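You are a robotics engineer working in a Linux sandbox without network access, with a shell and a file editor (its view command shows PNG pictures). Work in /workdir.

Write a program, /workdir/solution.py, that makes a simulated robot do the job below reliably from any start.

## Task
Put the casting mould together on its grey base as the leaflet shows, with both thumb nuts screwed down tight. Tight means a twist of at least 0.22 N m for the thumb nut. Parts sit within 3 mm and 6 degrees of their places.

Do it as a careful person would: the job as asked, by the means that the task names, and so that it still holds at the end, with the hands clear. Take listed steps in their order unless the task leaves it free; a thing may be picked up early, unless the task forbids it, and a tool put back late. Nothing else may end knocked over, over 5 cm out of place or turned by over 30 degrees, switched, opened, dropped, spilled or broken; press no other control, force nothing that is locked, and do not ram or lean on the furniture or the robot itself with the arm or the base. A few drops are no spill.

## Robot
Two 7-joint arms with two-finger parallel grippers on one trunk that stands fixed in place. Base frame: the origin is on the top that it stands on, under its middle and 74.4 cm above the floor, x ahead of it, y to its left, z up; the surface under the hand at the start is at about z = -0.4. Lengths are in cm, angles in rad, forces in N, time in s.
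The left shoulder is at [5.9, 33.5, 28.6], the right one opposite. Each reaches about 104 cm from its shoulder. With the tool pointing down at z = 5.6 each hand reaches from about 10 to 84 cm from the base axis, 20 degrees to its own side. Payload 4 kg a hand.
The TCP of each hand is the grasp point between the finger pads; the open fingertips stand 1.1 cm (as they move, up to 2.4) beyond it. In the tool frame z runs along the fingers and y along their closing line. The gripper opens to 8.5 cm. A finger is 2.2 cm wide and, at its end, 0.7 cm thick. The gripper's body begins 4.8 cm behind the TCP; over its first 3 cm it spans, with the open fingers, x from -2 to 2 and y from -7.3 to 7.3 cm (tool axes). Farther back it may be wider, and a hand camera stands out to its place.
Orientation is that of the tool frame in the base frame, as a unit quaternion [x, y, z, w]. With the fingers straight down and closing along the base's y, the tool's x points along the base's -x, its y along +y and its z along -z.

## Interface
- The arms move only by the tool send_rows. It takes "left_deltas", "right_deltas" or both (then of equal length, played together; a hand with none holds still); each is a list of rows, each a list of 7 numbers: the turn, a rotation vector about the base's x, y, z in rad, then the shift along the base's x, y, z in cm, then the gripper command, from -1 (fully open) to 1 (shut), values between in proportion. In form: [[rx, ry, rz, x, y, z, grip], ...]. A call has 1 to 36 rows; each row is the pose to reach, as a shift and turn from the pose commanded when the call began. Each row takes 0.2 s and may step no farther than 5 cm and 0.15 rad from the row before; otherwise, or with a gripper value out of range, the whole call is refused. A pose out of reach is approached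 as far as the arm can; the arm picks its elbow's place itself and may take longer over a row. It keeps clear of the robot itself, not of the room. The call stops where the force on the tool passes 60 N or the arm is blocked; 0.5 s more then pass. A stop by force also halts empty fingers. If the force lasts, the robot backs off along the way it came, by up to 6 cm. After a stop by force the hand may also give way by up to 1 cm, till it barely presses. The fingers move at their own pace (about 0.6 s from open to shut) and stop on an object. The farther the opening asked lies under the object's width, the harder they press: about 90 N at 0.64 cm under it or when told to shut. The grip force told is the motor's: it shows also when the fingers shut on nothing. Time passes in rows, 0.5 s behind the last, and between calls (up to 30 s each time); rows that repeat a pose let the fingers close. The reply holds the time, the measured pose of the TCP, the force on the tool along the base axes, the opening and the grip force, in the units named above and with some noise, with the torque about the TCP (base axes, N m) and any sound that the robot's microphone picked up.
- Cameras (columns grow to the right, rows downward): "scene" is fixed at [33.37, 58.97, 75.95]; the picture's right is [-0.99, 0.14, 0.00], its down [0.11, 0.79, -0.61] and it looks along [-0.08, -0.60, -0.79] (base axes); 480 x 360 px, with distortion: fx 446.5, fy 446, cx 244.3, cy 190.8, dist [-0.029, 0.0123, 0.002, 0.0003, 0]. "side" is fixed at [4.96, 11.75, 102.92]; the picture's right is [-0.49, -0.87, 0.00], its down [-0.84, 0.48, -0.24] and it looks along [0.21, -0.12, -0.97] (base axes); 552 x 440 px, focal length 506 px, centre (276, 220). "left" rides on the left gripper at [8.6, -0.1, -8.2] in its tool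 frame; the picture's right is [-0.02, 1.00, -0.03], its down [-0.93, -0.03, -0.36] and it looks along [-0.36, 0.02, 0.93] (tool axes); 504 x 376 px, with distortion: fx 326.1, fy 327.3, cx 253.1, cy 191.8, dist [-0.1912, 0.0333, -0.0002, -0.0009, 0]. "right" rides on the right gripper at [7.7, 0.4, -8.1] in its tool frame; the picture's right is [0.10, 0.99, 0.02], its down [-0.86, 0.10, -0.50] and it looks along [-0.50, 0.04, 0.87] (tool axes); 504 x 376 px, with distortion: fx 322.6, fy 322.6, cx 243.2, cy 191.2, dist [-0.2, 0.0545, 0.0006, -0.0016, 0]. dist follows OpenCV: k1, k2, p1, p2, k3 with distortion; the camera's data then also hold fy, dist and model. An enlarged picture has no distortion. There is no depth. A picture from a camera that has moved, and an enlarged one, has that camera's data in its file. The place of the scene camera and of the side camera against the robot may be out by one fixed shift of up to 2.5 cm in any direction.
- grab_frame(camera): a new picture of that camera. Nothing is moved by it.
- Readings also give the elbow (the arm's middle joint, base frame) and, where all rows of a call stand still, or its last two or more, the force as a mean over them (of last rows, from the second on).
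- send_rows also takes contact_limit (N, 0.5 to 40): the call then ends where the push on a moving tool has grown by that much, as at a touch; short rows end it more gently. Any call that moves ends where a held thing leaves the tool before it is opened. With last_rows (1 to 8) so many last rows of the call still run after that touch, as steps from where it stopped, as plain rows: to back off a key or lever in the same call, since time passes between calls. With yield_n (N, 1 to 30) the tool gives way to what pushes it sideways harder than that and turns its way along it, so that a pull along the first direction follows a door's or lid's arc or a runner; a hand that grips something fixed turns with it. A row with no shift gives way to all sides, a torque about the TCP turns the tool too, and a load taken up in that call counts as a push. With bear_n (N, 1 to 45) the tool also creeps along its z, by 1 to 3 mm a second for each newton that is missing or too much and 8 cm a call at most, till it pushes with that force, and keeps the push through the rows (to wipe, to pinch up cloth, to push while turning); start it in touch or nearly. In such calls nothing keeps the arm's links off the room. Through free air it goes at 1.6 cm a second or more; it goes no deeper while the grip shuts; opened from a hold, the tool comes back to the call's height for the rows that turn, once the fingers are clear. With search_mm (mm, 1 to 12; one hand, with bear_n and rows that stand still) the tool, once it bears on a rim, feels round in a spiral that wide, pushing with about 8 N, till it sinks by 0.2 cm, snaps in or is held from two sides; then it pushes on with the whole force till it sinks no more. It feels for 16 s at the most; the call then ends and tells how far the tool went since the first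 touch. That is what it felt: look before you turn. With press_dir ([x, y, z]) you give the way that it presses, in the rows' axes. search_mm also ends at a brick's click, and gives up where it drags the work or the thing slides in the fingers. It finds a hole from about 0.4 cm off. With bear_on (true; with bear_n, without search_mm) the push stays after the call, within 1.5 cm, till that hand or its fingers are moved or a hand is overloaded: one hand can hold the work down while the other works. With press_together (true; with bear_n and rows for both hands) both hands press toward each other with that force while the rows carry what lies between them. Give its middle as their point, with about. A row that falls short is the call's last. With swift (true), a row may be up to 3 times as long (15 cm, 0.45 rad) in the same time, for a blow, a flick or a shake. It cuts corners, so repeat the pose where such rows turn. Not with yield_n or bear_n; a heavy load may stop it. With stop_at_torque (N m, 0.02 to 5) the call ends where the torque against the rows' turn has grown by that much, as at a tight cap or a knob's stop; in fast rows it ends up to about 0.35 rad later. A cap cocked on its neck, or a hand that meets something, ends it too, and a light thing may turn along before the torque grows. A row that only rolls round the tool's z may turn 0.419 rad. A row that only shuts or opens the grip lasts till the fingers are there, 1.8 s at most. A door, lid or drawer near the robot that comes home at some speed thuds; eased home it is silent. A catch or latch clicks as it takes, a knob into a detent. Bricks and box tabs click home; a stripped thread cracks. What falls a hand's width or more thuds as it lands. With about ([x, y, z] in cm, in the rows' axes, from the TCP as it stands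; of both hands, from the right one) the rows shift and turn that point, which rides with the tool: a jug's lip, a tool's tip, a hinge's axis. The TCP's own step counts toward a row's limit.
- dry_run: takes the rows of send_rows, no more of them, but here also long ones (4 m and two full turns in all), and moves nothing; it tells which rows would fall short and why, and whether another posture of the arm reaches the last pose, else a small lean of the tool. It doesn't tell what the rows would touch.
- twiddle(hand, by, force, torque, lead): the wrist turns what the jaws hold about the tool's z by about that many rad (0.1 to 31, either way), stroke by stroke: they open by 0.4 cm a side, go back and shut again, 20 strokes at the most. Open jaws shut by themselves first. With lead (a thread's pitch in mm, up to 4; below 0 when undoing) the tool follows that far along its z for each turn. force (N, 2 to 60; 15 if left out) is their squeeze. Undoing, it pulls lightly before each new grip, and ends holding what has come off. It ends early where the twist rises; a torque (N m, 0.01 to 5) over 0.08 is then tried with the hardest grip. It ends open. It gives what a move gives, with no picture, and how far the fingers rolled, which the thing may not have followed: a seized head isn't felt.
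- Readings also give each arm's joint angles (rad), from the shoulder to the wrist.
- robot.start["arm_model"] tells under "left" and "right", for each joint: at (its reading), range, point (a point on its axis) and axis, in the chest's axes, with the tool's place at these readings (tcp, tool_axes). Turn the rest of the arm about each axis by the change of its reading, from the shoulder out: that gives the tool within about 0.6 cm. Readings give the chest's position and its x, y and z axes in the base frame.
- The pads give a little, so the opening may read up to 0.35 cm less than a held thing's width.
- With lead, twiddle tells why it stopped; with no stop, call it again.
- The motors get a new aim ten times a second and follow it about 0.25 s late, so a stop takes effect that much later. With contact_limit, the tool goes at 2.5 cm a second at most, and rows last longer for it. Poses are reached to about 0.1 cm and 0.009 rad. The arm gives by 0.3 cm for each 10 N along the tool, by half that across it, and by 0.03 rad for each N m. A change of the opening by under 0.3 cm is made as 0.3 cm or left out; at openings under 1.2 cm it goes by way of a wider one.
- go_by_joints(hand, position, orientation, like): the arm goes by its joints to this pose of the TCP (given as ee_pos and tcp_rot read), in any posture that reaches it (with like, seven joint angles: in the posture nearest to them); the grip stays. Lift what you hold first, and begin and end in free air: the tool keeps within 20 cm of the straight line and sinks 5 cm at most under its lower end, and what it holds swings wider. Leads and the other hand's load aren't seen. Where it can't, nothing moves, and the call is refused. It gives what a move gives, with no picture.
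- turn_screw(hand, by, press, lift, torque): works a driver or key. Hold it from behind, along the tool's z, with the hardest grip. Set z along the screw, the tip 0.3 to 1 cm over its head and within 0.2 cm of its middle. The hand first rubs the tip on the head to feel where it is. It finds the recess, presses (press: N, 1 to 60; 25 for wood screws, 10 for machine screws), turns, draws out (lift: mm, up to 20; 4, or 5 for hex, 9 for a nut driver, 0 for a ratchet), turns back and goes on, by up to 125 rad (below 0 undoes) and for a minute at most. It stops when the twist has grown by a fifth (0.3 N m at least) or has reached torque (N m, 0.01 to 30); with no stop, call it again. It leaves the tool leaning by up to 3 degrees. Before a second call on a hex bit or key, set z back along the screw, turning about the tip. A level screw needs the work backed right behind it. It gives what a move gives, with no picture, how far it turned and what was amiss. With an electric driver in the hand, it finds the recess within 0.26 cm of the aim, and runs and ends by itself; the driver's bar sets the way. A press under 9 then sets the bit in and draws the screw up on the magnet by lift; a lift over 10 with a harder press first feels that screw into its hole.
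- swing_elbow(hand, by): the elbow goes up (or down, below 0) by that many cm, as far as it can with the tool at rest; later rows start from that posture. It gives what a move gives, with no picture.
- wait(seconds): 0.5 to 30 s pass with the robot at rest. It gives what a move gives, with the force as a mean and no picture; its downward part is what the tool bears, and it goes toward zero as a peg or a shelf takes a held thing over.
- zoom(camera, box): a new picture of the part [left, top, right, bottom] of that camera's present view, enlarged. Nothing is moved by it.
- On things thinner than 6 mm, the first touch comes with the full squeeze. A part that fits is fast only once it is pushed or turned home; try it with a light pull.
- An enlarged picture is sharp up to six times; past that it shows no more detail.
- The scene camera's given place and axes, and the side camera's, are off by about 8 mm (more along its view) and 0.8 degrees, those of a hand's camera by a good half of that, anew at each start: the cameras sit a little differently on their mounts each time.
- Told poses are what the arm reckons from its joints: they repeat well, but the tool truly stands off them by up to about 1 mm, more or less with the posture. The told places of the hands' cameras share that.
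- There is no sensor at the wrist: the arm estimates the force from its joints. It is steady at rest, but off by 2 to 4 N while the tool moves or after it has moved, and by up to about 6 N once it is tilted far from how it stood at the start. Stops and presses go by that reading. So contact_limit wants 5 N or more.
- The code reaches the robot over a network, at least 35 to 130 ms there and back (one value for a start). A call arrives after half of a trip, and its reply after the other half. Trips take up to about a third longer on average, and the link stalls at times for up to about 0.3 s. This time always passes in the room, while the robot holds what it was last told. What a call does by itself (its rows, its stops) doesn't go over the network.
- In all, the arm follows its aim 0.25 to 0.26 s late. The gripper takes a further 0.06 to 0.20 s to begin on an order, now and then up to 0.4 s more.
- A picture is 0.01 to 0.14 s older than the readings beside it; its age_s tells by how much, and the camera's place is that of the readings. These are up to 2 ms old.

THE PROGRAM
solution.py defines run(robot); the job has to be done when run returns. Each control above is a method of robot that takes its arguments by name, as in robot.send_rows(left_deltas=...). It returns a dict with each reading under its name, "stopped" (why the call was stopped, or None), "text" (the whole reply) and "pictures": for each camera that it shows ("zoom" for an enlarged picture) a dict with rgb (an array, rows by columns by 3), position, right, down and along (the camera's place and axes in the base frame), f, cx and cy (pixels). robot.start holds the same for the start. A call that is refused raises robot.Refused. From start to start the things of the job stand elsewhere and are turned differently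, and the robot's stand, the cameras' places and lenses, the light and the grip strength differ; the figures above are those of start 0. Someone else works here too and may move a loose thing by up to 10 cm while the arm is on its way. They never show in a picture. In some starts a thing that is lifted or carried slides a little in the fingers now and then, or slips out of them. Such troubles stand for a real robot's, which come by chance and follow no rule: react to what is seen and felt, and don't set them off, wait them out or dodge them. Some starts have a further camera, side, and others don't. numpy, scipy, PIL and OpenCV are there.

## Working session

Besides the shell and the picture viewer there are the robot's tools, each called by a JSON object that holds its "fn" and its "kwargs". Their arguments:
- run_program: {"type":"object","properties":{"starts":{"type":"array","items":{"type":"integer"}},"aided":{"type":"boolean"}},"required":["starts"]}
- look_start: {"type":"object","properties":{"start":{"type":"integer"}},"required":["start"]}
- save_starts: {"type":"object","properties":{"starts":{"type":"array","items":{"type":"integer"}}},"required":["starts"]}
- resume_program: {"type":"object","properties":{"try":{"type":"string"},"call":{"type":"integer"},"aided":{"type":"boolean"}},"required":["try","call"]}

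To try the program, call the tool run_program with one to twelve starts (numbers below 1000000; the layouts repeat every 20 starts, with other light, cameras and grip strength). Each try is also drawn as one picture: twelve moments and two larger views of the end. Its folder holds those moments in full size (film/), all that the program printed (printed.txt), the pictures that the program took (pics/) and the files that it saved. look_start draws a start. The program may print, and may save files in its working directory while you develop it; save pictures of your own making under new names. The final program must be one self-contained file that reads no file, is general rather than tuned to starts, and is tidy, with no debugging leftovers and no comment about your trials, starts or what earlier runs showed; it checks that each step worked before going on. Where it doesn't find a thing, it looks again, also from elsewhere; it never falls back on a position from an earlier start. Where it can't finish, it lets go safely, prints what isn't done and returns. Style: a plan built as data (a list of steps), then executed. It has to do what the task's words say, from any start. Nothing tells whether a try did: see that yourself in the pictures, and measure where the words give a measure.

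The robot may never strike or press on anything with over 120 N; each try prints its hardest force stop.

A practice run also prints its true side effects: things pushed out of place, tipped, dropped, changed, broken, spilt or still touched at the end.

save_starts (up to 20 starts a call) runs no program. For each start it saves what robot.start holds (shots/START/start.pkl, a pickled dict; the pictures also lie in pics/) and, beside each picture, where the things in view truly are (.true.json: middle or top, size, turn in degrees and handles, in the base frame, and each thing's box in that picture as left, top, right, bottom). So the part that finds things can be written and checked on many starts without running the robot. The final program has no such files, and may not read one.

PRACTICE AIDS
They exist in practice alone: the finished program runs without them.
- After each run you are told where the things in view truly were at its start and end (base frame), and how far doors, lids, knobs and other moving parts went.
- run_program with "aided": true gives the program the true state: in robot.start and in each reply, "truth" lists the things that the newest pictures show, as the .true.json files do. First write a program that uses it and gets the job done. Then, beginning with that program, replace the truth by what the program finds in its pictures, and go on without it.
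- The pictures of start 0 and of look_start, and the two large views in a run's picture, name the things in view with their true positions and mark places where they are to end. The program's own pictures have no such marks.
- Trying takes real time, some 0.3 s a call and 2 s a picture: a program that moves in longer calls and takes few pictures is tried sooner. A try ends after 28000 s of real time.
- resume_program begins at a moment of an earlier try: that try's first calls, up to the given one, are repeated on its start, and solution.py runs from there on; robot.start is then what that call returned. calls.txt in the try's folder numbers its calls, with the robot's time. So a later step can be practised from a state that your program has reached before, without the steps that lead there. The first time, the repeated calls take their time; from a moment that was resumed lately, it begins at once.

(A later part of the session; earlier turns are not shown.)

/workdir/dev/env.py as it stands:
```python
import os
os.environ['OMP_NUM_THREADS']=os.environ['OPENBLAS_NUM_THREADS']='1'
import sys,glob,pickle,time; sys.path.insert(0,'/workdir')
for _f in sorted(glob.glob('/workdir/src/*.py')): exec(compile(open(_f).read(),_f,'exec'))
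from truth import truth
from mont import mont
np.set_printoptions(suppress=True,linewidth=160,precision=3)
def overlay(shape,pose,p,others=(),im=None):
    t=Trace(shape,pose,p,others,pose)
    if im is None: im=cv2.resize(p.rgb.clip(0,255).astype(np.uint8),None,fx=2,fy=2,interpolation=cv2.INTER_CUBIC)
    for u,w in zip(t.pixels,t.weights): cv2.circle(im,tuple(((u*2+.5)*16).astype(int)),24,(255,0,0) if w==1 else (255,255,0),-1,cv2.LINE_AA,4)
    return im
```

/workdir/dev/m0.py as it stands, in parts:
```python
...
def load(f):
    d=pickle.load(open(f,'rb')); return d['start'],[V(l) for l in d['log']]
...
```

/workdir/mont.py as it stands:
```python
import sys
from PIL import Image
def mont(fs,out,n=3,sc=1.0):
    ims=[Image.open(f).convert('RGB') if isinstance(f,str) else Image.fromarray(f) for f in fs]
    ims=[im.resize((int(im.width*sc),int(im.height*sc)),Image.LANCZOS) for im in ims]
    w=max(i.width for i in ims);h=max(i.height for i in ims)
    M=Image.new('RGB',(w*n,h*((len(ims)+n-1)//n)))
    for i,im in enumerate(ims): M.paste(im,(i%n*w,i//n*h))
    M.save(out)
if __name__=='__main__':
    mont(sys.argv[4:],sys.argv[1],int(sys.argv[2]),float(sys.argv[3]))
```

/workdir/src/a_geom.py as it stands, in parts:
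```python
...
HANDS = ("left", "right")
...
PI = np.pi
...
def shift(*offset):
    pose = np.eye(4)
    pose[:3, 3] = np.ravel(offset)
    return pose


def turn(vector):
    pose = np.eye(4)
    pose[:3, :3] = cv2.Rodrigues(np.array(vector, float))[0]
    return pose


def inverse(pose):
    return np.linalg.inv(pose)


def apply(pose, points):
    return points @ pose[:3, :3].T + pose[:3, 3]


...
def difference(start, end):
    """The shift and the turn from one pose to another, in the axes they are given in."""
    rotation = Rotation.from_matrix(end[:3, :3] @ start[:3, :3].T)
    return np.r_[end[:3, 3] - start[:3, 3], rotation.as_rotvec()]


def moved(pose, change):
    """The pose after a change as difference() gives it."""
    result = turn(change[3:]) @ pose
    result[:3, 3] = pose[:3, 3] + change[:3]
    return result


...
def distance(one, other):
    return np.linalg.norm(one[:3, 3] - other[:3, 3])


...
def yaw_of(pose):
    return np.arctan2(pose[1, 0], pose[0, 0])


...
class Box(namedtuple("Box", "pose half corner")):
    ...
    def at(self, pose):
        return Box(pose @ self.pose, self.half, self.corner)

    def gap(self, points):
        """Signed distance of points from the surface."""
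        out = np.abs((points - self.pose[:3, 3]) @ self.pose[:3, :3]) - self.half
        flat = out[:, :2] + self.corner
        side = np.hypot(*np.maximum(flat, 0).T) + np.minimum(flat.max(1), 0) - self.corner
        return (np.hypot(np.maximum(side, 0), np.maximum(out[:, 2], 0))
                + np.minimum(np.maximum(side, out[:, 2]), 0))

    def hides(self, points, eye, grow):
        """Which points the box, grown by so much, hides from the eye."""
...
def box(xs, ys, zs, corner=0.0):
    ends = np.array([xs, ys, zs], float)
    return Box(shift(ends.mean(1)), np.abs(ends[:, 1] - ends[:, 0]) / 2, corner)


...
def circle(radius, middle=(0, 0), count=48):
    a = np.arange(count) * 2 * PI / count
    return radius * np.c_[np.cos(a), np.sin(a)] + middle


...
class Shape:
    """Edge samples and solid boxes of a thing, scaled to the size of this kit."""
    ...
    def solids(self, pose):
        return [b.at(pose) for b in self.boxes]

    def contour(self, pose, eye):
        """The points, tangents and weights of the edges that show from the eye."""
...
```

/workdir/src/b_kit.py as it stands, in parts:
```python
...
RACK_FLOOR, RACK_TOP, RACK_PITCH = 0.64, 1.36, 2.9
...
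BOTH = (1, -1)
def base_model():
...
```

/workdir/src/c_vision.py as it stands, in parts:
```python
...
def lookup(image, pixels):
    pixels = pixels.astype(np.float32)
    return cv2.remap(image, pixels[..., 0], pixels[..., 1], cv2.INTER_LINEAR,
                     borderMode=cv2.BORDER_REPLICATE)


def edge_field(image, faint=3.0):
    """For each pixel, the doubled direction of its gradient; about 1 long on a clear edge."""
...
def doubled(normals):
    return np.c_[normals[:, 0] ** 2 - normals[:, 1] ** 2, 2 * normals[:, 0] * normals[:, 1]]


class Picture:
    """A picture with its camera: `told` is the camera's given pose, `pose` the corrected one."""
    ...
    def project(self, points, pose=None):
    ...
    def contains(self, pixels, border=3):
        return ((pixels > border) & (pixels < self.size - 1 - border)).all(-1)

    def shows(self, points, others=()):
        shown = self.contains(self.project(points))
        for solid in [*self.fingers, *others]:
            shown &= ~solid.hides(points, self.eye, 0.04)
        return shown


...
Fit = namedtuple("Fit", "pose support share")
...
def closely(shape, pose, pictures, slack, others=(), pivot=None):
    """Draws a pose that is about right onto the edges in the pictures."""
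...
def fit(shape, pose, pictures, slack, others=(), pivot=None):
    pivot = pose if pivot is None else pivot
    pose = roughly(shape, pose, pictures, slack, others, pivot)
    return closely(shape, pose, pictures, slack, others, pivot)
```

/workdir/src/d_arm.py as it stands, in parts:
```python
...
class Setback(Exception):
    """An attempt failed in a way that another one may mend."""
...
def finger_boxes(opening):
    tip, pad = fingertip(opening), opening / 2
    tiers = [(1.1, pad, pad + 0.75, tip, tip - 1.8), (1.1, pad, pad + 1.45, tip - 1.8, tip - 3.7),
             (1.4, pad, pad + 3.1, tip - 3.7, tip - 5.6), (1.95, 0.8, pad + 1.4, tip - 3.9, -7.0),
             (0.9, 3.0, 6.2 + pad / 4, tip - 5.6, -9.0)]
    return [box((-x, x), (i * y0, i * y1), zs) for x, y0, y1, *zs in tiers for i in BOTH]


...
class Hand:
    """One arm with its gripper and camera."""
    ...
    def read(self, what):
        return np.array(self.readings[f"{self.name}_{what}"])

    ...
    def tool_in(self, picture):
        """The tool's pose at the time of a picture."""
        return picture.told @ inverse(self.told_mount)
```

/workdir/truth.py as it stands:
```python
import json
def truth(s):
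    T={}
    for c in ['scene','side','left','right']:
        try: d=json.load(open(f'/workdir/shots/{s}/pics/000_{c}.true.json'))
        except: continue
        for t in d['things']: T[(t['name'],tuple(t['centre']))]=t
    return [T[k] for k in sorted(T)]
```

View /workdir/v/a.png

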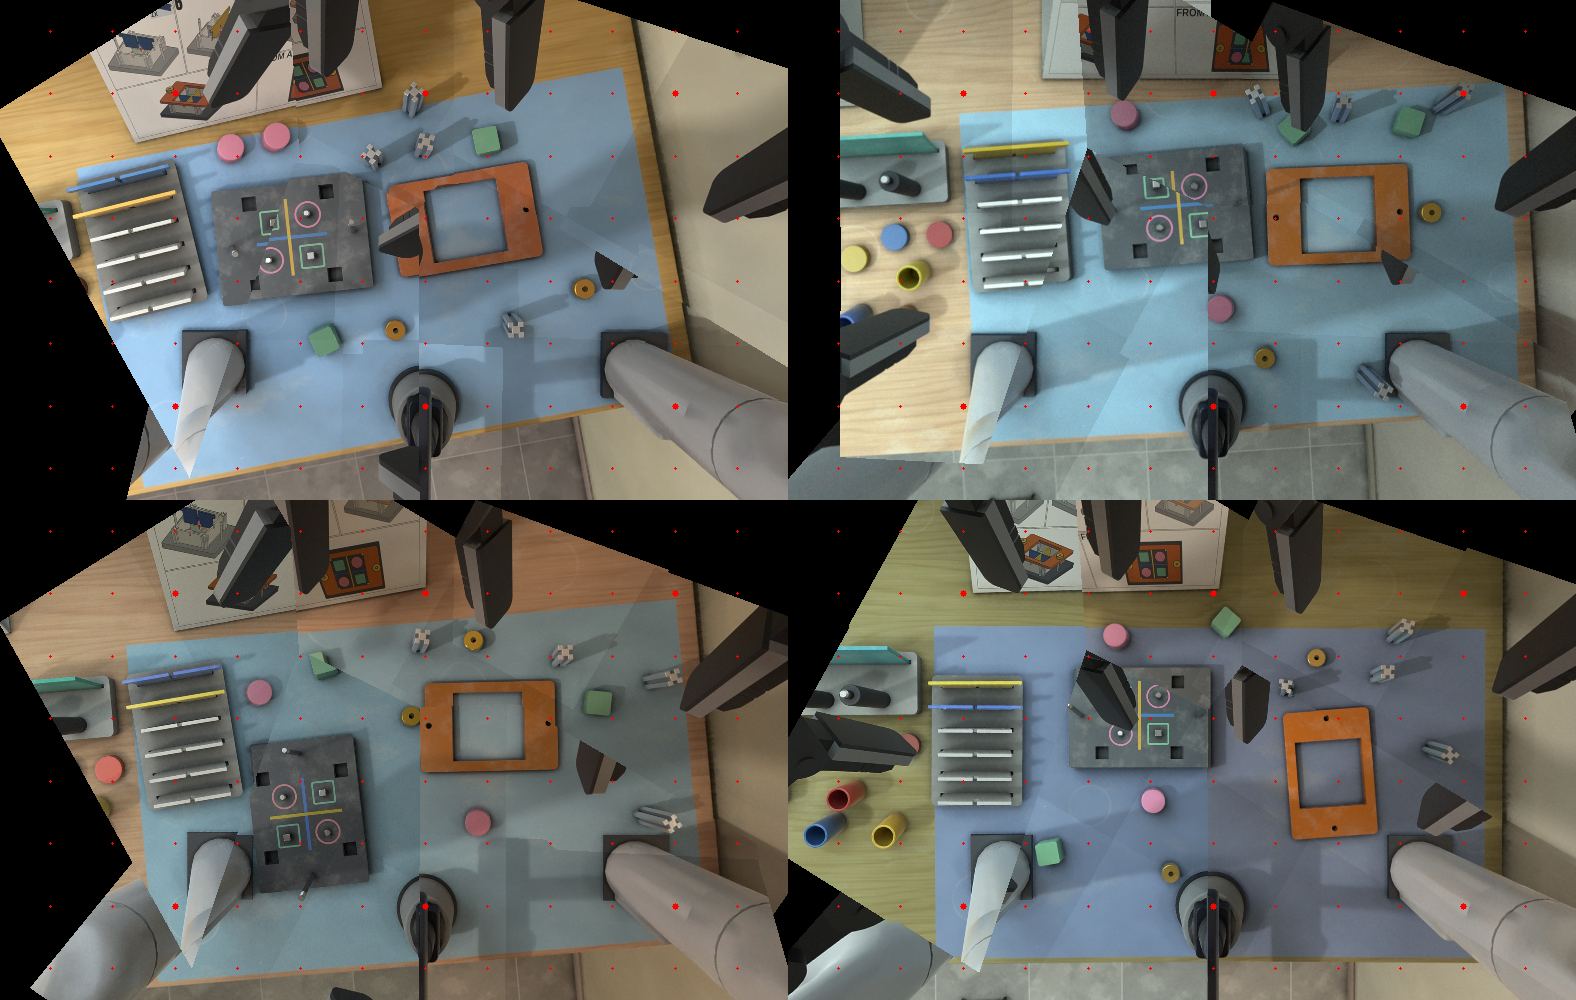

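```bash
cd /workdir; cat > src/e_find.py <<'E'

# ---------------------------------------------------------------- calibration

def calibrate(sightings, scale):
    """The base's pose, the kit's scale and each camera's correction.

    A sighting is (hand, told camera pose, base pose in that camera for the given scale).
    """
    def unpack(x):
        return (shift(x[:3]) @ turn(x[3] * Z), x[4],
                {name: moved(np.eye(4), x[5 + 6 * i:11 + 6 * i]) for i, name in enumerate(HANDS)})

    def misses(x):
        base, size, corrections = unpack(x)
        errors = [x[5:] / np.tile(np.repeat([0.6, 0.01], 3), 2)]
        for name, told, seen in sightings:
            seen = shift(seen[:3, 3] * (size / scale - 1)) @ seen
            errors.append(difference(base, told @ corrections[name] @ seen)
                          / (0.025, 0.025, 0.03, 0.004, 0.004, 0.0015))
        return np.concatenate(errors)

    first = sightings[0][1] @ sightings[0][2]
    guess = np.r_[first[:3, 3], yaw_of(first), scale, np.zeros(12)]
    return unpack(least_squares(misses, guess, loss="soft_l1", x_scale="jac").x)

E
cd dev; cat > t.py <<'E'
from env import *
CAL={};HS={}
for s in (0,3,7,10,11,15):
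    D=pickle.load(open(f'/workdir/runs/007_start{s}/data.pkl','rb')); b=[t for t in truth(s) if t['name']=='mould base'][0]
    sc=b['size'][0]/18.5*1.02; S=Shape(*base_model(),sc); P=shift(*b['centre'][:2],1.8)@turn(np.radians(b['yaw']+2)*Z); SI=[]; sup=[]; t=time.time(); W={}
    for h,tag,L in D:
        if tag!='cal': continue
        p=Picture(L[0]); f=fit(S,P,[p],[1,1,1.5,.02,.02,.06]); f=closely(S,f.pose,[p],[1,1,1,.1,.1,.1]); sup.append(f.support); SI.append((h,p.told,inverse(p.pose)@f.pose))
        g=apply(f.pose,np.c_[circle(6.2*sc),np.zeros(48)]); W.setdefault(h,[]).append(np.median(lookup(p.rgb,p.project(g[p.shows(g)])[None])[0],0))
    B,k,C=calibrate(SI,sc); W={h:np.median(W[h],0) for h in W}; CAL[s]=B,k,C,W
    E=np.array([difference(B,t_@C[h]@shift(x[:3,3]*(k/sc-1))@x) for h,t_,x in SI])
    print(s,'sup',min(sup).round(2),'k',k.round(4),round(b['size'][0]/18.52,4),'B',B[:3,3],'table',(B[2,3]-1.8*k).round(2),b['centre'][:2],b['foot_top_z'][0],'max',np.abs(E).max(0),round(time.time()-t,1),W)
    for h,tag,L in D:
        if tag!='survey': continue
        for d in L:
            p=Picture(d,C[h],W[h].mean()/W[h])
            for t in truth(s)+[dict(name='mat',centre=[x,y],yaw=0,foot_top_z=[0,0]) for x,y in((-2,20),(10,0),(40,-20))]:
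                q=apply(shift(*t['centre'][:2],t['foot_top_z'][1])@turn(np.radians(t['yaw'])*Z),np.array([[{'pouring collar':7.3,'mould wall':2,'blue divider':2,'yellow divider':2,'mould base':7}.get(t['name'],0),0,0]]))
                if p.shows(q)[0]:
                    c=lookup(p.rgb,p.project(q)[None]); v=cv2.cvtColor(c,cv2.COLOR_RGB2HSV)[0,0]; v[2]/=W[h].mean(); HS.setdefault(t['name'],[]).append(v)
for n in HS: print(n,*np.percentile(HS[n],[3,10,50,90,97],axis=0).T.round(2))
pickle.dump(CAL,open('cal2.pkl','wb'))
E
python3 t.py
```

```text
0 sup 0.89 k 1.1532 1.1501 B [29.092  7.953  1.732] table -0.34 [29.0, 7.9] -0.4 max [0.023 0.058 0.029 0.004 0.005 0.001] 0.9 {'right': array([81.25 , 84.107, 86.891], dtype=float32), 'left': array([90.26 , 95.274, 97.835], dtype=float32)}
3 sup 0.92 k 1.295 1.2959 B [26.095 20.775  1.521] table -0.81 [26.1, 20.8] -0.8 max [0.037 0.022 0.035 0.003 0.003 0.001] 0.9 {'right': array([87.853, 89.008, 89.384], dtype=float32), 'left': array([96.167, 95.772, 96.206], dtype=float32)}
7 sup 0.92 k 1.2871 1.2905 B [31.195  5.832  1.63 ] table -0.69 [31.2, 5.8] -0.7 max [0.042 0.048 0.031 0.002 0.002 0.001] 0.9 {'right': array([73.527, 83.253, 85.963], dtype=float32), 'left': array([ 84.188,  96.702, 100.347], dtype=float32)}
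10 sup 0.93 k 1.1989 1.1987 B [15.194 19.278  2.149] table -0.01 [15.2, 19.2] -0.2 max [0.169 0.113 0.018 0.003 0.005 0.002] 0.8 {'right': array([76.453, 73.229, 69.228], dtype=float32), 'left': array([66.088, 69.227, 68.403], dtype=float32)}
11 sup 0.94 k 1.1566 1.1555 B [30.003 11.111  1.548] table -0.53 [30.1, 11.1] -0.5 max [0.045 0.022 0.032 0.004 0.003 0.001] 0.9 {'right': array([95.146, 95.992, 91.7  ], dtype=float32), 'left': array([100.434, 111.095, 113.114], dtype=float32)}
15 sup 0.91 k 1.26 1.2581 B [23.248 11.958  1.501] table -0.77 [23.3, 12.0] -0.8 max [0.022 0.066 0.034 0.004 0.003 0.001] 0.8 {'right': array([78.33 , 84.49 , 81.402], dtype=float32), 'left': array([87.942, 91.992, 85.284], dtype=float32)}
pouring collar [19.62 19.86 23.62 26.05 27.47] [0.61 0.62 0.69 0.74 0.75] [1.48 1.55 1.71 1.87 1.88]
mould base [ 24.29  27.09 209.39 352.85 355.35] [0.01 0.01 0.03 0.41 0.59] [0.65 0.79 1.02 1.8  1.88]
square core [106.95 119.11 129.28 136.64 137.27] [0.18 0.21 0.26 0.29 0.3 ] [1.19 1.34 1.6  1.92 1.98]
corner post [22.07 24.29 29.79 32.6  35.03] [0.09 0.11 0.16 0.21 0.23] [1.12 1.41 1.63 2.02 2.1 ]
round core [ 30.63 339.58 344.47 349.89 350.92] [0.22 0.34 0.38 0.43 0.43] [0.95 1.66 2.01 2.42 2.45]
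mat [ 26.77  58.55 205.54 220.83 224.64] [0.15 0.17 0.22 0.27 0.28] [0.5  1.15 1.67 2.04 2.24]
blue divider [212.45 213.12 219.63 224.88 224.92] [0.43 0.44 0.48 0.56 0.57] [1.73 1.74 2.19 2.65 2.71]
mould wall [17.31 21.34 32.39 47.75 54.3 ] [0.03 0.04 0.07 0.1  0.12] [1.94 2.02 2.57 2.88 2.97]
yellow divider [41.98 42.19 48.92 50.61 50.65] [0.5  0.5  0.57 0.71 0.72] [2.18 2.19 2.35 3.18 3.27]
```

```bash
cd /workdir/dev; grep cal ../runs/007_start10/log.txt | cut -c1-66; sed -e 's/for s in (0,3,7,10,11,15)/for s in (10,15)/; s/^    print(s,.*/    print(E)/; /^for n in HS/d; /^pickle.dump/d' t.py > t_.py; python3 t_.py
```

```text
right cal [ 1.225  0.615 -0.3    1.32   0.182  1.233  2.394] [ 1.2
right cal [ 1.221  0.702 -0.3    1.444  0.225  1.029  2.357] [ 1.2
right cal [ 0.743  0.715 -0.6    1.746 -0.146  0.575  1.29 ] [ 0.7
right cal [ 1.22   0.702 -0.3    1.445  0.225  1.029  0.001] [ 1.2
right cal [ 1.377  1.017  0.     0.78  -0.03   1.793 -0.068] [ 1.3
right cal [ 1.51   0.67   0.     1.489  0.24   0.984 -1.644] [ 1.5
left cal [ 0.977 -0.241  0.     2.372 -0.     1.011  2.426] [ 0.98
left cal [0.979 0.208 0.    2.36  0.001 0.874 2.423] [ 0.981  0.20
left cal [-0.163  0.764 -1.     2.2    0.219  1.054  1.173] [-0.16
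left cal [0.977 0.208 0.    2.36  0.002 0.874 0.068] [ 0.953  0.20
left cal [1.007 0.277 0.    2.234 0.02  1.08  0.027] [ 0.977  0.27
left cal [ 1.219  0.182  0.     2.398  0.175  0.841 -1.587] [ 1.23
[[ 0.027 -0.025  0.009  0.001 -0.001  0.   ]
 [ 0.007 -0.036 -0.012  0.002 -0.001 -0.   ]
 [ 0.036 -0.055 -0.004  0.001 -0.001  0.   ]
 [ 0.052 -0.027 -0.018 -0.001 -0.001 -0.   ]
 [ 0.009  0.052 -0.01   0.001 -0.     0.   ]
 [ 0.017 -0.044 -0.    -0.002 -0.    -0.   ]
 [-0.169  0.029 -0.005  0.002  0.005  0.   ]
 [-0.134  0.01   0.014  0.001  0.003  0.001]
 [ 0.009  0.003  0.009  0.003  0.001 -0.002]
 [-0.015  0.031  0.011  0.001  0.001  0.   ]
 [-0.02   0.004  0.005  0.001 -0.    -0.   ]
 [-0.045  0.113  0.001  0.003  0.003  0.001]]
[[-0.008 -0.032 -0.001 -0.002  0.001 -0.   ]
 [-0.005 -0.021 -0.034 -0.002  0.001  0.   ]
 [-0.022 -0.004  0.005 -0.002  0.002 -0.   ]
 [ 0.002 -0.066  0.008 -0.003  0.001  0.   ]
 [-0.007 -0.003  0.022 -0.003  0.001  0.   ]
 [ 0.013 -0.037 -0.009 -0.004  0.001 -0.   ]
 [-0.006  0.053 -0.001 -0.     0.002 -0.   ]
 [ 0.022  0.032  0.001 -0.002  0.002 -0.   ]
 [-0.004 -0.    -0.    -0.001  0.003  0.001]
 [ 0.01   0.036 -0.001 -0.     0.002  0.   ]
 [ 0.001  0.002 -0.001 -0.002  0.001 -0.   ]
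 [ 0.006  0.049  0.003  0.002  0.003  0.   ]]
```

```bash
cd /workdir; cat >> src/b_kit.py <<'E'

@dataclass(frozen=True)
class Colour:
    """Ranges of hue (degrees), saturation and brightness, with the base's grey at 90."""
    hue: tuple = (0, 360)
    saturation: tuple = (0, 1)
    brightness: float = 0

    def mask(self, rgb):
        hue, saturation, value = cv2.split(cv2.cvtColor(rgb, cv2.COLOR_RGB2HSV))
        return (((hue - self.hue[0]) % 360 <= self.hue[1] - self.hue[0]) & (value > self.brightness)
                & (saturation >= self.saturation[0]) & (saturation <= self.saturation[1]))


@dataclass(frozen=True)
class Kind:
    """A sort of part. `turns`: in how many turns about its z it looks the same (0: in all)."""
    name: str
    model: object
    colour: Colour
    turns: int
    plate: bool = False


MAT = Colour((165, 260), (0.08, 1))
PAPER = Colour(saturation=(0, 0.2), brightness=100)
ROUND_CORE = Kind("round core", round_core_model, Colour((315, 358), (0.22, 0.6)), 0)
SQUARE_CORE = Kind("square core", square_core_model, Colour((85, 165), (0.12, 0.6)), 4)
POST = Kind("corner post", post_model, Colour(saturation=(0, 0.35), brightness=70), 4)
WALL = Kind("mould wall", wall_model, Colour(saturation=(0, 0.17), brightness=135), 2, True)
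BLUE_DIVIDER = Kind("blue divider", blue_divider_model, Colour((200, 240), (0.34, 1)), 2, True)
YELLOW_DIVIDER = Kind("yellow divider", yellow_divider_model, Colour((34, 62), (0.38, 1), 120), 2, True)
COLLAR = Kind("pouring collar", collar_model, Colour((8, 35), (0.42, 1)), 2)
NUT = Kind("thumb nut", nut_model, Colour((28, 62), (0.4, 1)), 0)

E
python3 - <<'E'
s=open('/workdir/src/e_find.py').read()
s=s.replace("""        errors = [x[5:] / np.tile(np.repeat([0.6, 0.01], 3), 2)]
        for name, told, seen in sightings:
            seen = shift(seen[:3, 3] * (size / scale - 1)) @ seen
            errors.append(difference(base, told @ corrections[name] @ seen)
                          / (0.025, 0.025, 0.03, 0.004, 0.004, 0.0015))""","""        errors = [x[5:] / np.repeat([0.6, 0.01, 0.6, 0.01, 0.04], 3)]
        for name, told, seen in sightings:
            arm_error = shift(BOTH[HANDS.index(name)] * x[17:])
            seen = shift(seen[:3, 3] * (size / scale - 1)) @ seen
            errors.append(difference(base, arm_error @ told @ corrections[name] @ seen)
                          / (0.035, 0.035, 0.02, 0.003, 0.003, 0.0015))""").replace("np.zeros(12)]","np.zeros(15)]")
s+='''
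# ---------------------------------------------------------------- finding things

WORKSPACE = np.array([(-18.0, -58.0), (64.0, 66.0)])


class TopView:
    """Pictures taken from one place, laid onto a level plane."""

    def __init__(self, pictures, height, cell, area):
        self.origin, self.cell = area[0], cell
        xs, ys = (np.arange(low, high, cell, dtype=np.float32) for low, high in np.transpose(area))
        self.points = np.dstack([*np.meshgrid(xs, ys), np.full((len(ys), len(xs)), height)])
        self.rgb = np.zeros(self.points.shape, np.float32)
        self.seen = np.zeros(self.points.shape[:2], bool)
        for picture in pictures:
            pixels = picture.project(self.points)
            inside = picture.contains(pixels, 1)
            softness = 0.35 * cell * picture.focal[0] / (picture.eye[2] - height)
            self.rgb[inside] = lookup(cv2.GaussianBlur(picture.rgb, (0, 0), softness), pixels)[inside]
            self.seen |= inside
        inner = cv2.erode(self.seen.astype(np.uint8), np.ones((3, 3)))
        self.field = cv2.GaussianBlur(edge_field(self.rgb, 4.0) * inner[..., None], (0, 0), 0.8)

    def matches(self, shape, poses, level, colour=None):
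        """(score, pose) of the places where the shape's edges at that level show, best first."""
        half = int(shape.reach / self.cell) + 2
        span = np.arange(-half, half + 1) * self.cell
        grid = np.dstack([*np.meshgrid(span, span), np.full((len(span),) * 2, level - 0.05)])
        tinted = None if colour is None else colour.mask(self.rgb).astype(np.float32)
        best, which = np.zeros(self.seen.shape, np.float32), np.zeros(self.seen.shape, int)
        for index, pose in enumerate(poses):
            points, tangents, _ = shape.contour(pose, 1e4 * Z)
            on_top = np.abs(points[:, 2] - level) < 0.2
            cells = np.round(points[on_top, :2] / self.cell).astype(int) + half
            stencil = np.zeros((len(span), len(span), 2), np.float32)
            np.add.at(stencil, (cells[:, 1], cells[:, 0]), -doubled(tangents[on_top]) / len(cells))
            score = sum(cv2.filter2D(self.field[..., i], -1, stencil[..., i], borderType=0) for i in (0, 1))
            if colour is not None:
                face = np.min([b.gap(grid.reshape(-1, 3)) for b in shape.solids(pose)], 0) < 0
                face = (face / max(face.sum(), 1)).reshape(grid.shape[:2]).astype(np.float32)
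                score *= np.minimum(1.5 * cv2.filter2D(tinted, -1, face, borderType=0), 1)
            which[score > best] = index
            best = np.maximum(best, score)
        apart = np.ones((2 * int(1.5 / self.cell) + 1,) * 2)
        peaks = np.argwhere((best == cv2.dilate(best, apart)) & (best > 0.22))
        found = [(best[row, col], shift(*self.points[row, col, :2], 0) @ poses[which[row, col]])
                 for row, col in peaks]
        return sorted(found, key=lambda match: -match[0])


def area_around(point, reach):
    return np.clip([point[:2] - reach, point[:2] + reach], *WORKSPACE)


def spun(pose, turns, step):
    """The pose at all yaws that look different."""
    count = int(np.ceil(2 * PI / turns / step)) if turns else 1
    return [turn(2 * PI / max(turns, 1) * i / count * Z) @ pose for i in range(count)]


def spot_base(stops, height):
    """The base's rough pose and scale, from groups of pictures with a place each."""
    found = []
    for pictures in stops:
        view = TopView(pictures, height, 0.25, area_around(pictures[0].eye, 36))
        for scale in np.arange(1.0, 1.5, 0.05):
            shape = Shape(*base_model(), scale)
            found += [(*match, scale, shape, pictures)
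                      for match in view.matches(shape, spun(shift(height * Z), 2, 0.08), height)[:1]]
    fits = [(fit(shape, pose, pictures, (0.6, 0.6, 1.2, 0, 0, 0.06)), scale)
            for _, pose, scale, shape, pictures in sorted(found, key=lambda match: -match[0])[:3]]
    return max(fits, key=lambda pair: pair[0].support, default=(Fit(None, 0, 0), 1))


def grey_of(base, scale, picture):
    """The colour that the base's grey top has in a picture."""
    points = apply(base, np.c_[circle(6.1 * scale), np.zeros(48)])
    return np.median(lookup(picture.rgb, picture.project(points[picture.shows(points)])[None])[0], 0)


def spot_mat(stops, table):
    """The mat's frame (on its far edge), its extent along that edge, and the leaflet's place."""
    views = [TopView(pictures, table, 0.5, WORKSPACE) for pictures in stops]
    points = views[0].points
    clear = [view.seen & ~np.any([f.hides(points.reshape(-1, 3), pictures[0].eye, 0.3)
                                  for f in pictures[0].fingers], 0).reshape(view.seen.shape)
             for view, pictures in zip(views, stops)]

    def patch(colour, within=True):
        votes = sum(colour.mask(view.rgb) & seen for view, seen in zip(views, clear))
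        mask = ((votes > 0.4 * sum(clear)) & within).astype(np.uint8)
        _, labels = cv2.connectedComponents(cv2.morphologyEx(mask, cv2.MORPH_OPEN, np.ones((3, 3))))
        sizes = np.bincount(labels.ravel(), minlength=2)
        return points[labels == 1 + sizes[1:].argmax()]

    mat = patch(MAT)
    if len(mat) < 4000:
        raise Setback("the mat was not found")
    hull = cv2.convexHull(mat[:, :2].astype(np.float32))[:, 0]
    frames = [turn(yaw * Z) for yaw in np.arange(-0.5, 0.5, 0.005)]
    frame = min(frames, key=lambda f: np.ptp(hull @ f[:2, :2], axis=0).prod())
    (_, right), (far, left) = np.percentile(apply(inverse(frame), mat)[:, :2], (0.2, 99.8), axis=0)
    frame = frame @ shift(far, 0, 0)
    x, y, _ = np.moveaxis(apply(inverse(frame), points), -1, 0)
    paper = apply(inverse(frame), patch(PAPER, (x > 1) & (x < 13) & (y > right + 5) & (y < left)))
    if len(paper) < 300:
        return frame, (right, left), (2.0, right + 18, left - 5)
    (foot, start), (_, end) = np.percentile(paper[:, :2], (2, 98), axis=0)
    return frame, (right, left), (foot, min(start, end - 43) - 1.5, max(end, start + 43) + 1.5)

'''
open('/workdir/src/e_find.py','w').write(s)
E
cd dev; cat > t4.py <<'E'
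from env import *
CAL=pickle.load(open('cal2.pkl','rb'))
for s in (0,3,7,10,11,15):
    D=pickle.load(open(f'/workdir/runs/007_start{s}/data.pkl','rb')); B,k,C,W=CAL[s]; table=B[2,3]-1.8*k
    class R: start=pickle.load(open(f'/workdir/shots/{s}/start.pkl','rb'))
    H={h:Hand(R,h,R.start) for h in HANDS}
    def mk(d,h,cal=True):
        p=Picture(d,C[h],90/W[h]) if cal else Picture(d); p.fingers=[b.at(H[h].tool_in(p)) for b in finger_boxes(8.5)]; return p
    t=time.time(); f,sc=spot_base([[mk(d,h,False) for d in L] for h,tag,L in D if tag=='survey'][2:3],1.8); print('==',s,f.pose[:3,3]-B[:3,3],round(yaw_of(f.pose)-yaw_of(B),2),round(f.support,2),round(sc,2),round(k,2),round(time.time()-t,1))
    stops=[[mk(d,h) for d in L] for h,tag,L in D if tag=='survey']
    t=time.time(); fr,e,l=spot_mat(stops,table); print('mat',fr[:2,3],round(np.degrees(yaw_of(fr)),1),np.array(e),np.array(l),round(time.time()-t,1))
    for K in (ROUND_CORE,SQUARE_CORE,POST,WALL,BLUE_DIVIDER,YELLOW_DIVIDER,COLLAR,NUT):
        t=time.time(); S=Shape(*K.model(),k); z=table+S.half[2]+K.plate*RACK_FLOOR*k; r=np.linalg.norm(S.half[:2]); cell=np.clip(r/30,.12,.3); F=[]
        M=[(*m,st) for st in stops for m in TopView(st,z+S.half[2],cell,area_around(st[0].eye,36)).matches(S,spun(shift(z*Z),K.turns,2*cell/r),z+S.half[2],K.colour)[:6]]
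        for sc,P,st in sorted(M,key=lambda m:-m[0]):
            if any(distance(P,f.pose)<1.5 and f.support>.6 for f,_ in F): continue
            f=fit(S,P,st,[.25,.25,.1,0,0,.3/r],[box((-99,99),(-99,99),(-9,table+RACK_TOP*k))] if K.plate else ()); F.append((f,sc))
        T=[np.array(t_['centre'][:2]) for t_ in truth(s) if t_['name']==K.name]
        err=lambda f:min([np.linalg.norm(f.pose[:2,3]-c) for c in T]+[99])
        print(K.name[:9],round(time.time()-t,1),'OK',' '.join('%.2f/%.2f'%(sc,f.support) for f,sc in F if err(f)<.4),'| other',' '.join('%.2f/%.2f(%d,%d)'%(sc,f.support,*f.pose[:2,3]) for f,sc in sorted(F,key=lambda a:-a[0].support) if err(f)>=.4)[:75])
E
python3 t4.py
```

```text
== 0 [ 0.523 -0.19   1.65 ] 3.14 0.99 1.1 1.15 3.7
mat [47.5  0. ] 0.0 [-49.5  37.5] [  3.5 -28.5  49.5] 0.3
round cor 1.0 OK 0.57/0.96 0.57/0.99 | other 0.53/0.87(28,41) 0.25/0.62(32,5) 0.24/0.60(26,10)
square co 3.6 OK 0.58/0.91 0.49/0.94 | other 0.30/0.65(31,11) 0.29/0.62(26,4)
corner po 2.8 OK 0.36/0.88 0.34/0.95 0.32/0.98 | other 
mould wal 7.7 OK 0.52/0.94 0.51/0.90 0.49/0.95 0.49/0.94 | other 0.27/0.58(4,-28) 0.26/0.56(1,-29) 0.29/0.56(53,16) 0.24/0.55(22,28) 0.38/0.
blue divi 6.7 OK 0.44/0.89 | other 0.26/0.61(29,7) 0.26/0.44(29,10)
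yellow di 7.7 OK 0.54/0.97 | other 0.53/0.69(36,49) 0.35/0.64(28,7) 0.46/0.61(36,43) 0.34/0.57(30,6) 0.49/0.52
pouring c 3.4 OK 0.55/0.88 | other 
thumb nut 0.9 OK  | other 0.54/0.94(9,19) 0.55/0.85(39,-21) 0.30/0.48(18,41)
== 3 [ 0.337 -0.058 -0.061] 3.14 0.98 1.3 1.3 3.7
mat [46.468  8.937] 10.9 [-40.465  46.249] [ 3.079 -6.217 58.588] 0.3
round cor 1.0 OK 0.55/1.00 0.55/1.00 | other 0.26/0.65(22,23) 0.28/0.63(29,17)
square co 4.2 OK 0.52/0.89 0.50/0.98 | other 0.29/0.77(23,17) 0.31/0.72(28,24) 0.29/0.53(23,17)
corner po 3.0 OK 0.43/0.95 0.39/0.99 0.38/0.93 0.31/0.95 | other 0.23/0.34(28,23)
mould wal 7.4 OK 0.51/0.92 0.50/0.97 0.49/0.95 0.47/0.91 | other 0.30/0.72(44,22) 0.31/0.67(41,34) 0.36/0.66(-5,-39) 0.31/0.66(4,-28) 0.31/0
blue divi 3.1 OK 0.49/0.95 | other 0.36/0.79(26,35) 0.30/0.63(26,21) 0.25/0.50(26,19) 0.29/0.36(25,19)
yellow di 4.4 OK 0.54/0.97 | other 0.38/0.64(42,30) 0.27/0.64(18,-35) 0.35/0.63(44,21) 0.38/0.63(41,32) 0.35/0
pouring c 3.9 OK 0.59/0.88 | other 
thumb nut 0.9 OK  | other 0.55/0.93(18,-25) 0.55/0.86(11,4)
== 7 [ 0.452  0.216 -0.634] 3.14 0.94 1.3 1.29 3.7
mat [48.52   2.915] 3.4 [-49.965  36.954] [  4.426 -19.438  41.959] 0.3
round cor 1.1 OK 0.61/0.91 0.56/0.97 | other 0.28/0.86(34,2) 0.29/0.68(27,8) 0.32/0.59(27,8) 0.28/0.55(34,2)
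square co 4.1 OK 0.44/0.89 0.44/0.89 | other 0.31/0.76(28,2) 0.37/0.72(34,9)
corner po 2.8 OK 0.41/0.89 0.36/0.86 0.33/0.90 0.31/0.93 | other 
mould wal 7.4 OK 0.54/0.97 0.52/0.97 0.51/0.95 0.50/0.94 | other 0.42/0.73(24,38) 0.32/0.68(-8,35) 0.42/0.58(59,19) 0.25/0.57(4,-29) 0.29/0.
blue divi 3.0 OK 0.51/0.97 | other 0.31/0.69(31,5) 0.36/0.52(30,6)
yellow di 3.0 OK 0.62/0.95 | other 0.41/0.68(30,5) 0.36/0.65(32,6) 0.39/0.60(30,8) 0.41/0.54(29,6) 0.41/0.48(4
pouring c 3.9 OK 0.56/0.86 | other 
thumb nut 0.9 OK  | other 0.57/0.89(7,-8) 0.56/0.84(30,-34) 0.40/0.52(20,48)Traceback (most recent call last):
  File "/workdir/dev/t4.py", line 9, in <module>
    t=time.time(); f,sc=spot_base([[mk(d,h,False) for d in L] for h,tag,L in D if tag=='survey'][2:3],1.8); print('==',s,f.pose[:3,3]-B[:3,3],round(yaw_of(f.pose)-yaw_of(B),2),round(f.support,2),round(sc,2),round(k,2),round(time.time()-t,1))
                                                                                                                         ~~~~~~^^^^^^
TypeError: 'NoneType' object is not subscriptable
```

```bash
cd /workdir && ls && wc -l src/*.py dev/*.py && cat build.sh
```

```text
build.sh
dev
lay.py
lib0.py
mont.py
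pics
runs
shots
solution.py
src
start0
summ.py
summ.txt
truth.py
v
  211 src/a_geom.py
  117 src/b_kit.py
  156 src/c_vision.py
  206 src/d_arm.py
  137 src/e_find.py
   56 dev/dims.py
   12 dev/env.py
   67 dev/m0.py
   22 dev/t.py
   19 dev/t2.py
   10 dev/t3.py
   20 dev/t4.py
   20 dev/t_.py
   57 dev/tail_gather.py
 1110 total
#!/bin/bash
cd /workdir; cat src/*.py "$@" > solution.py
```

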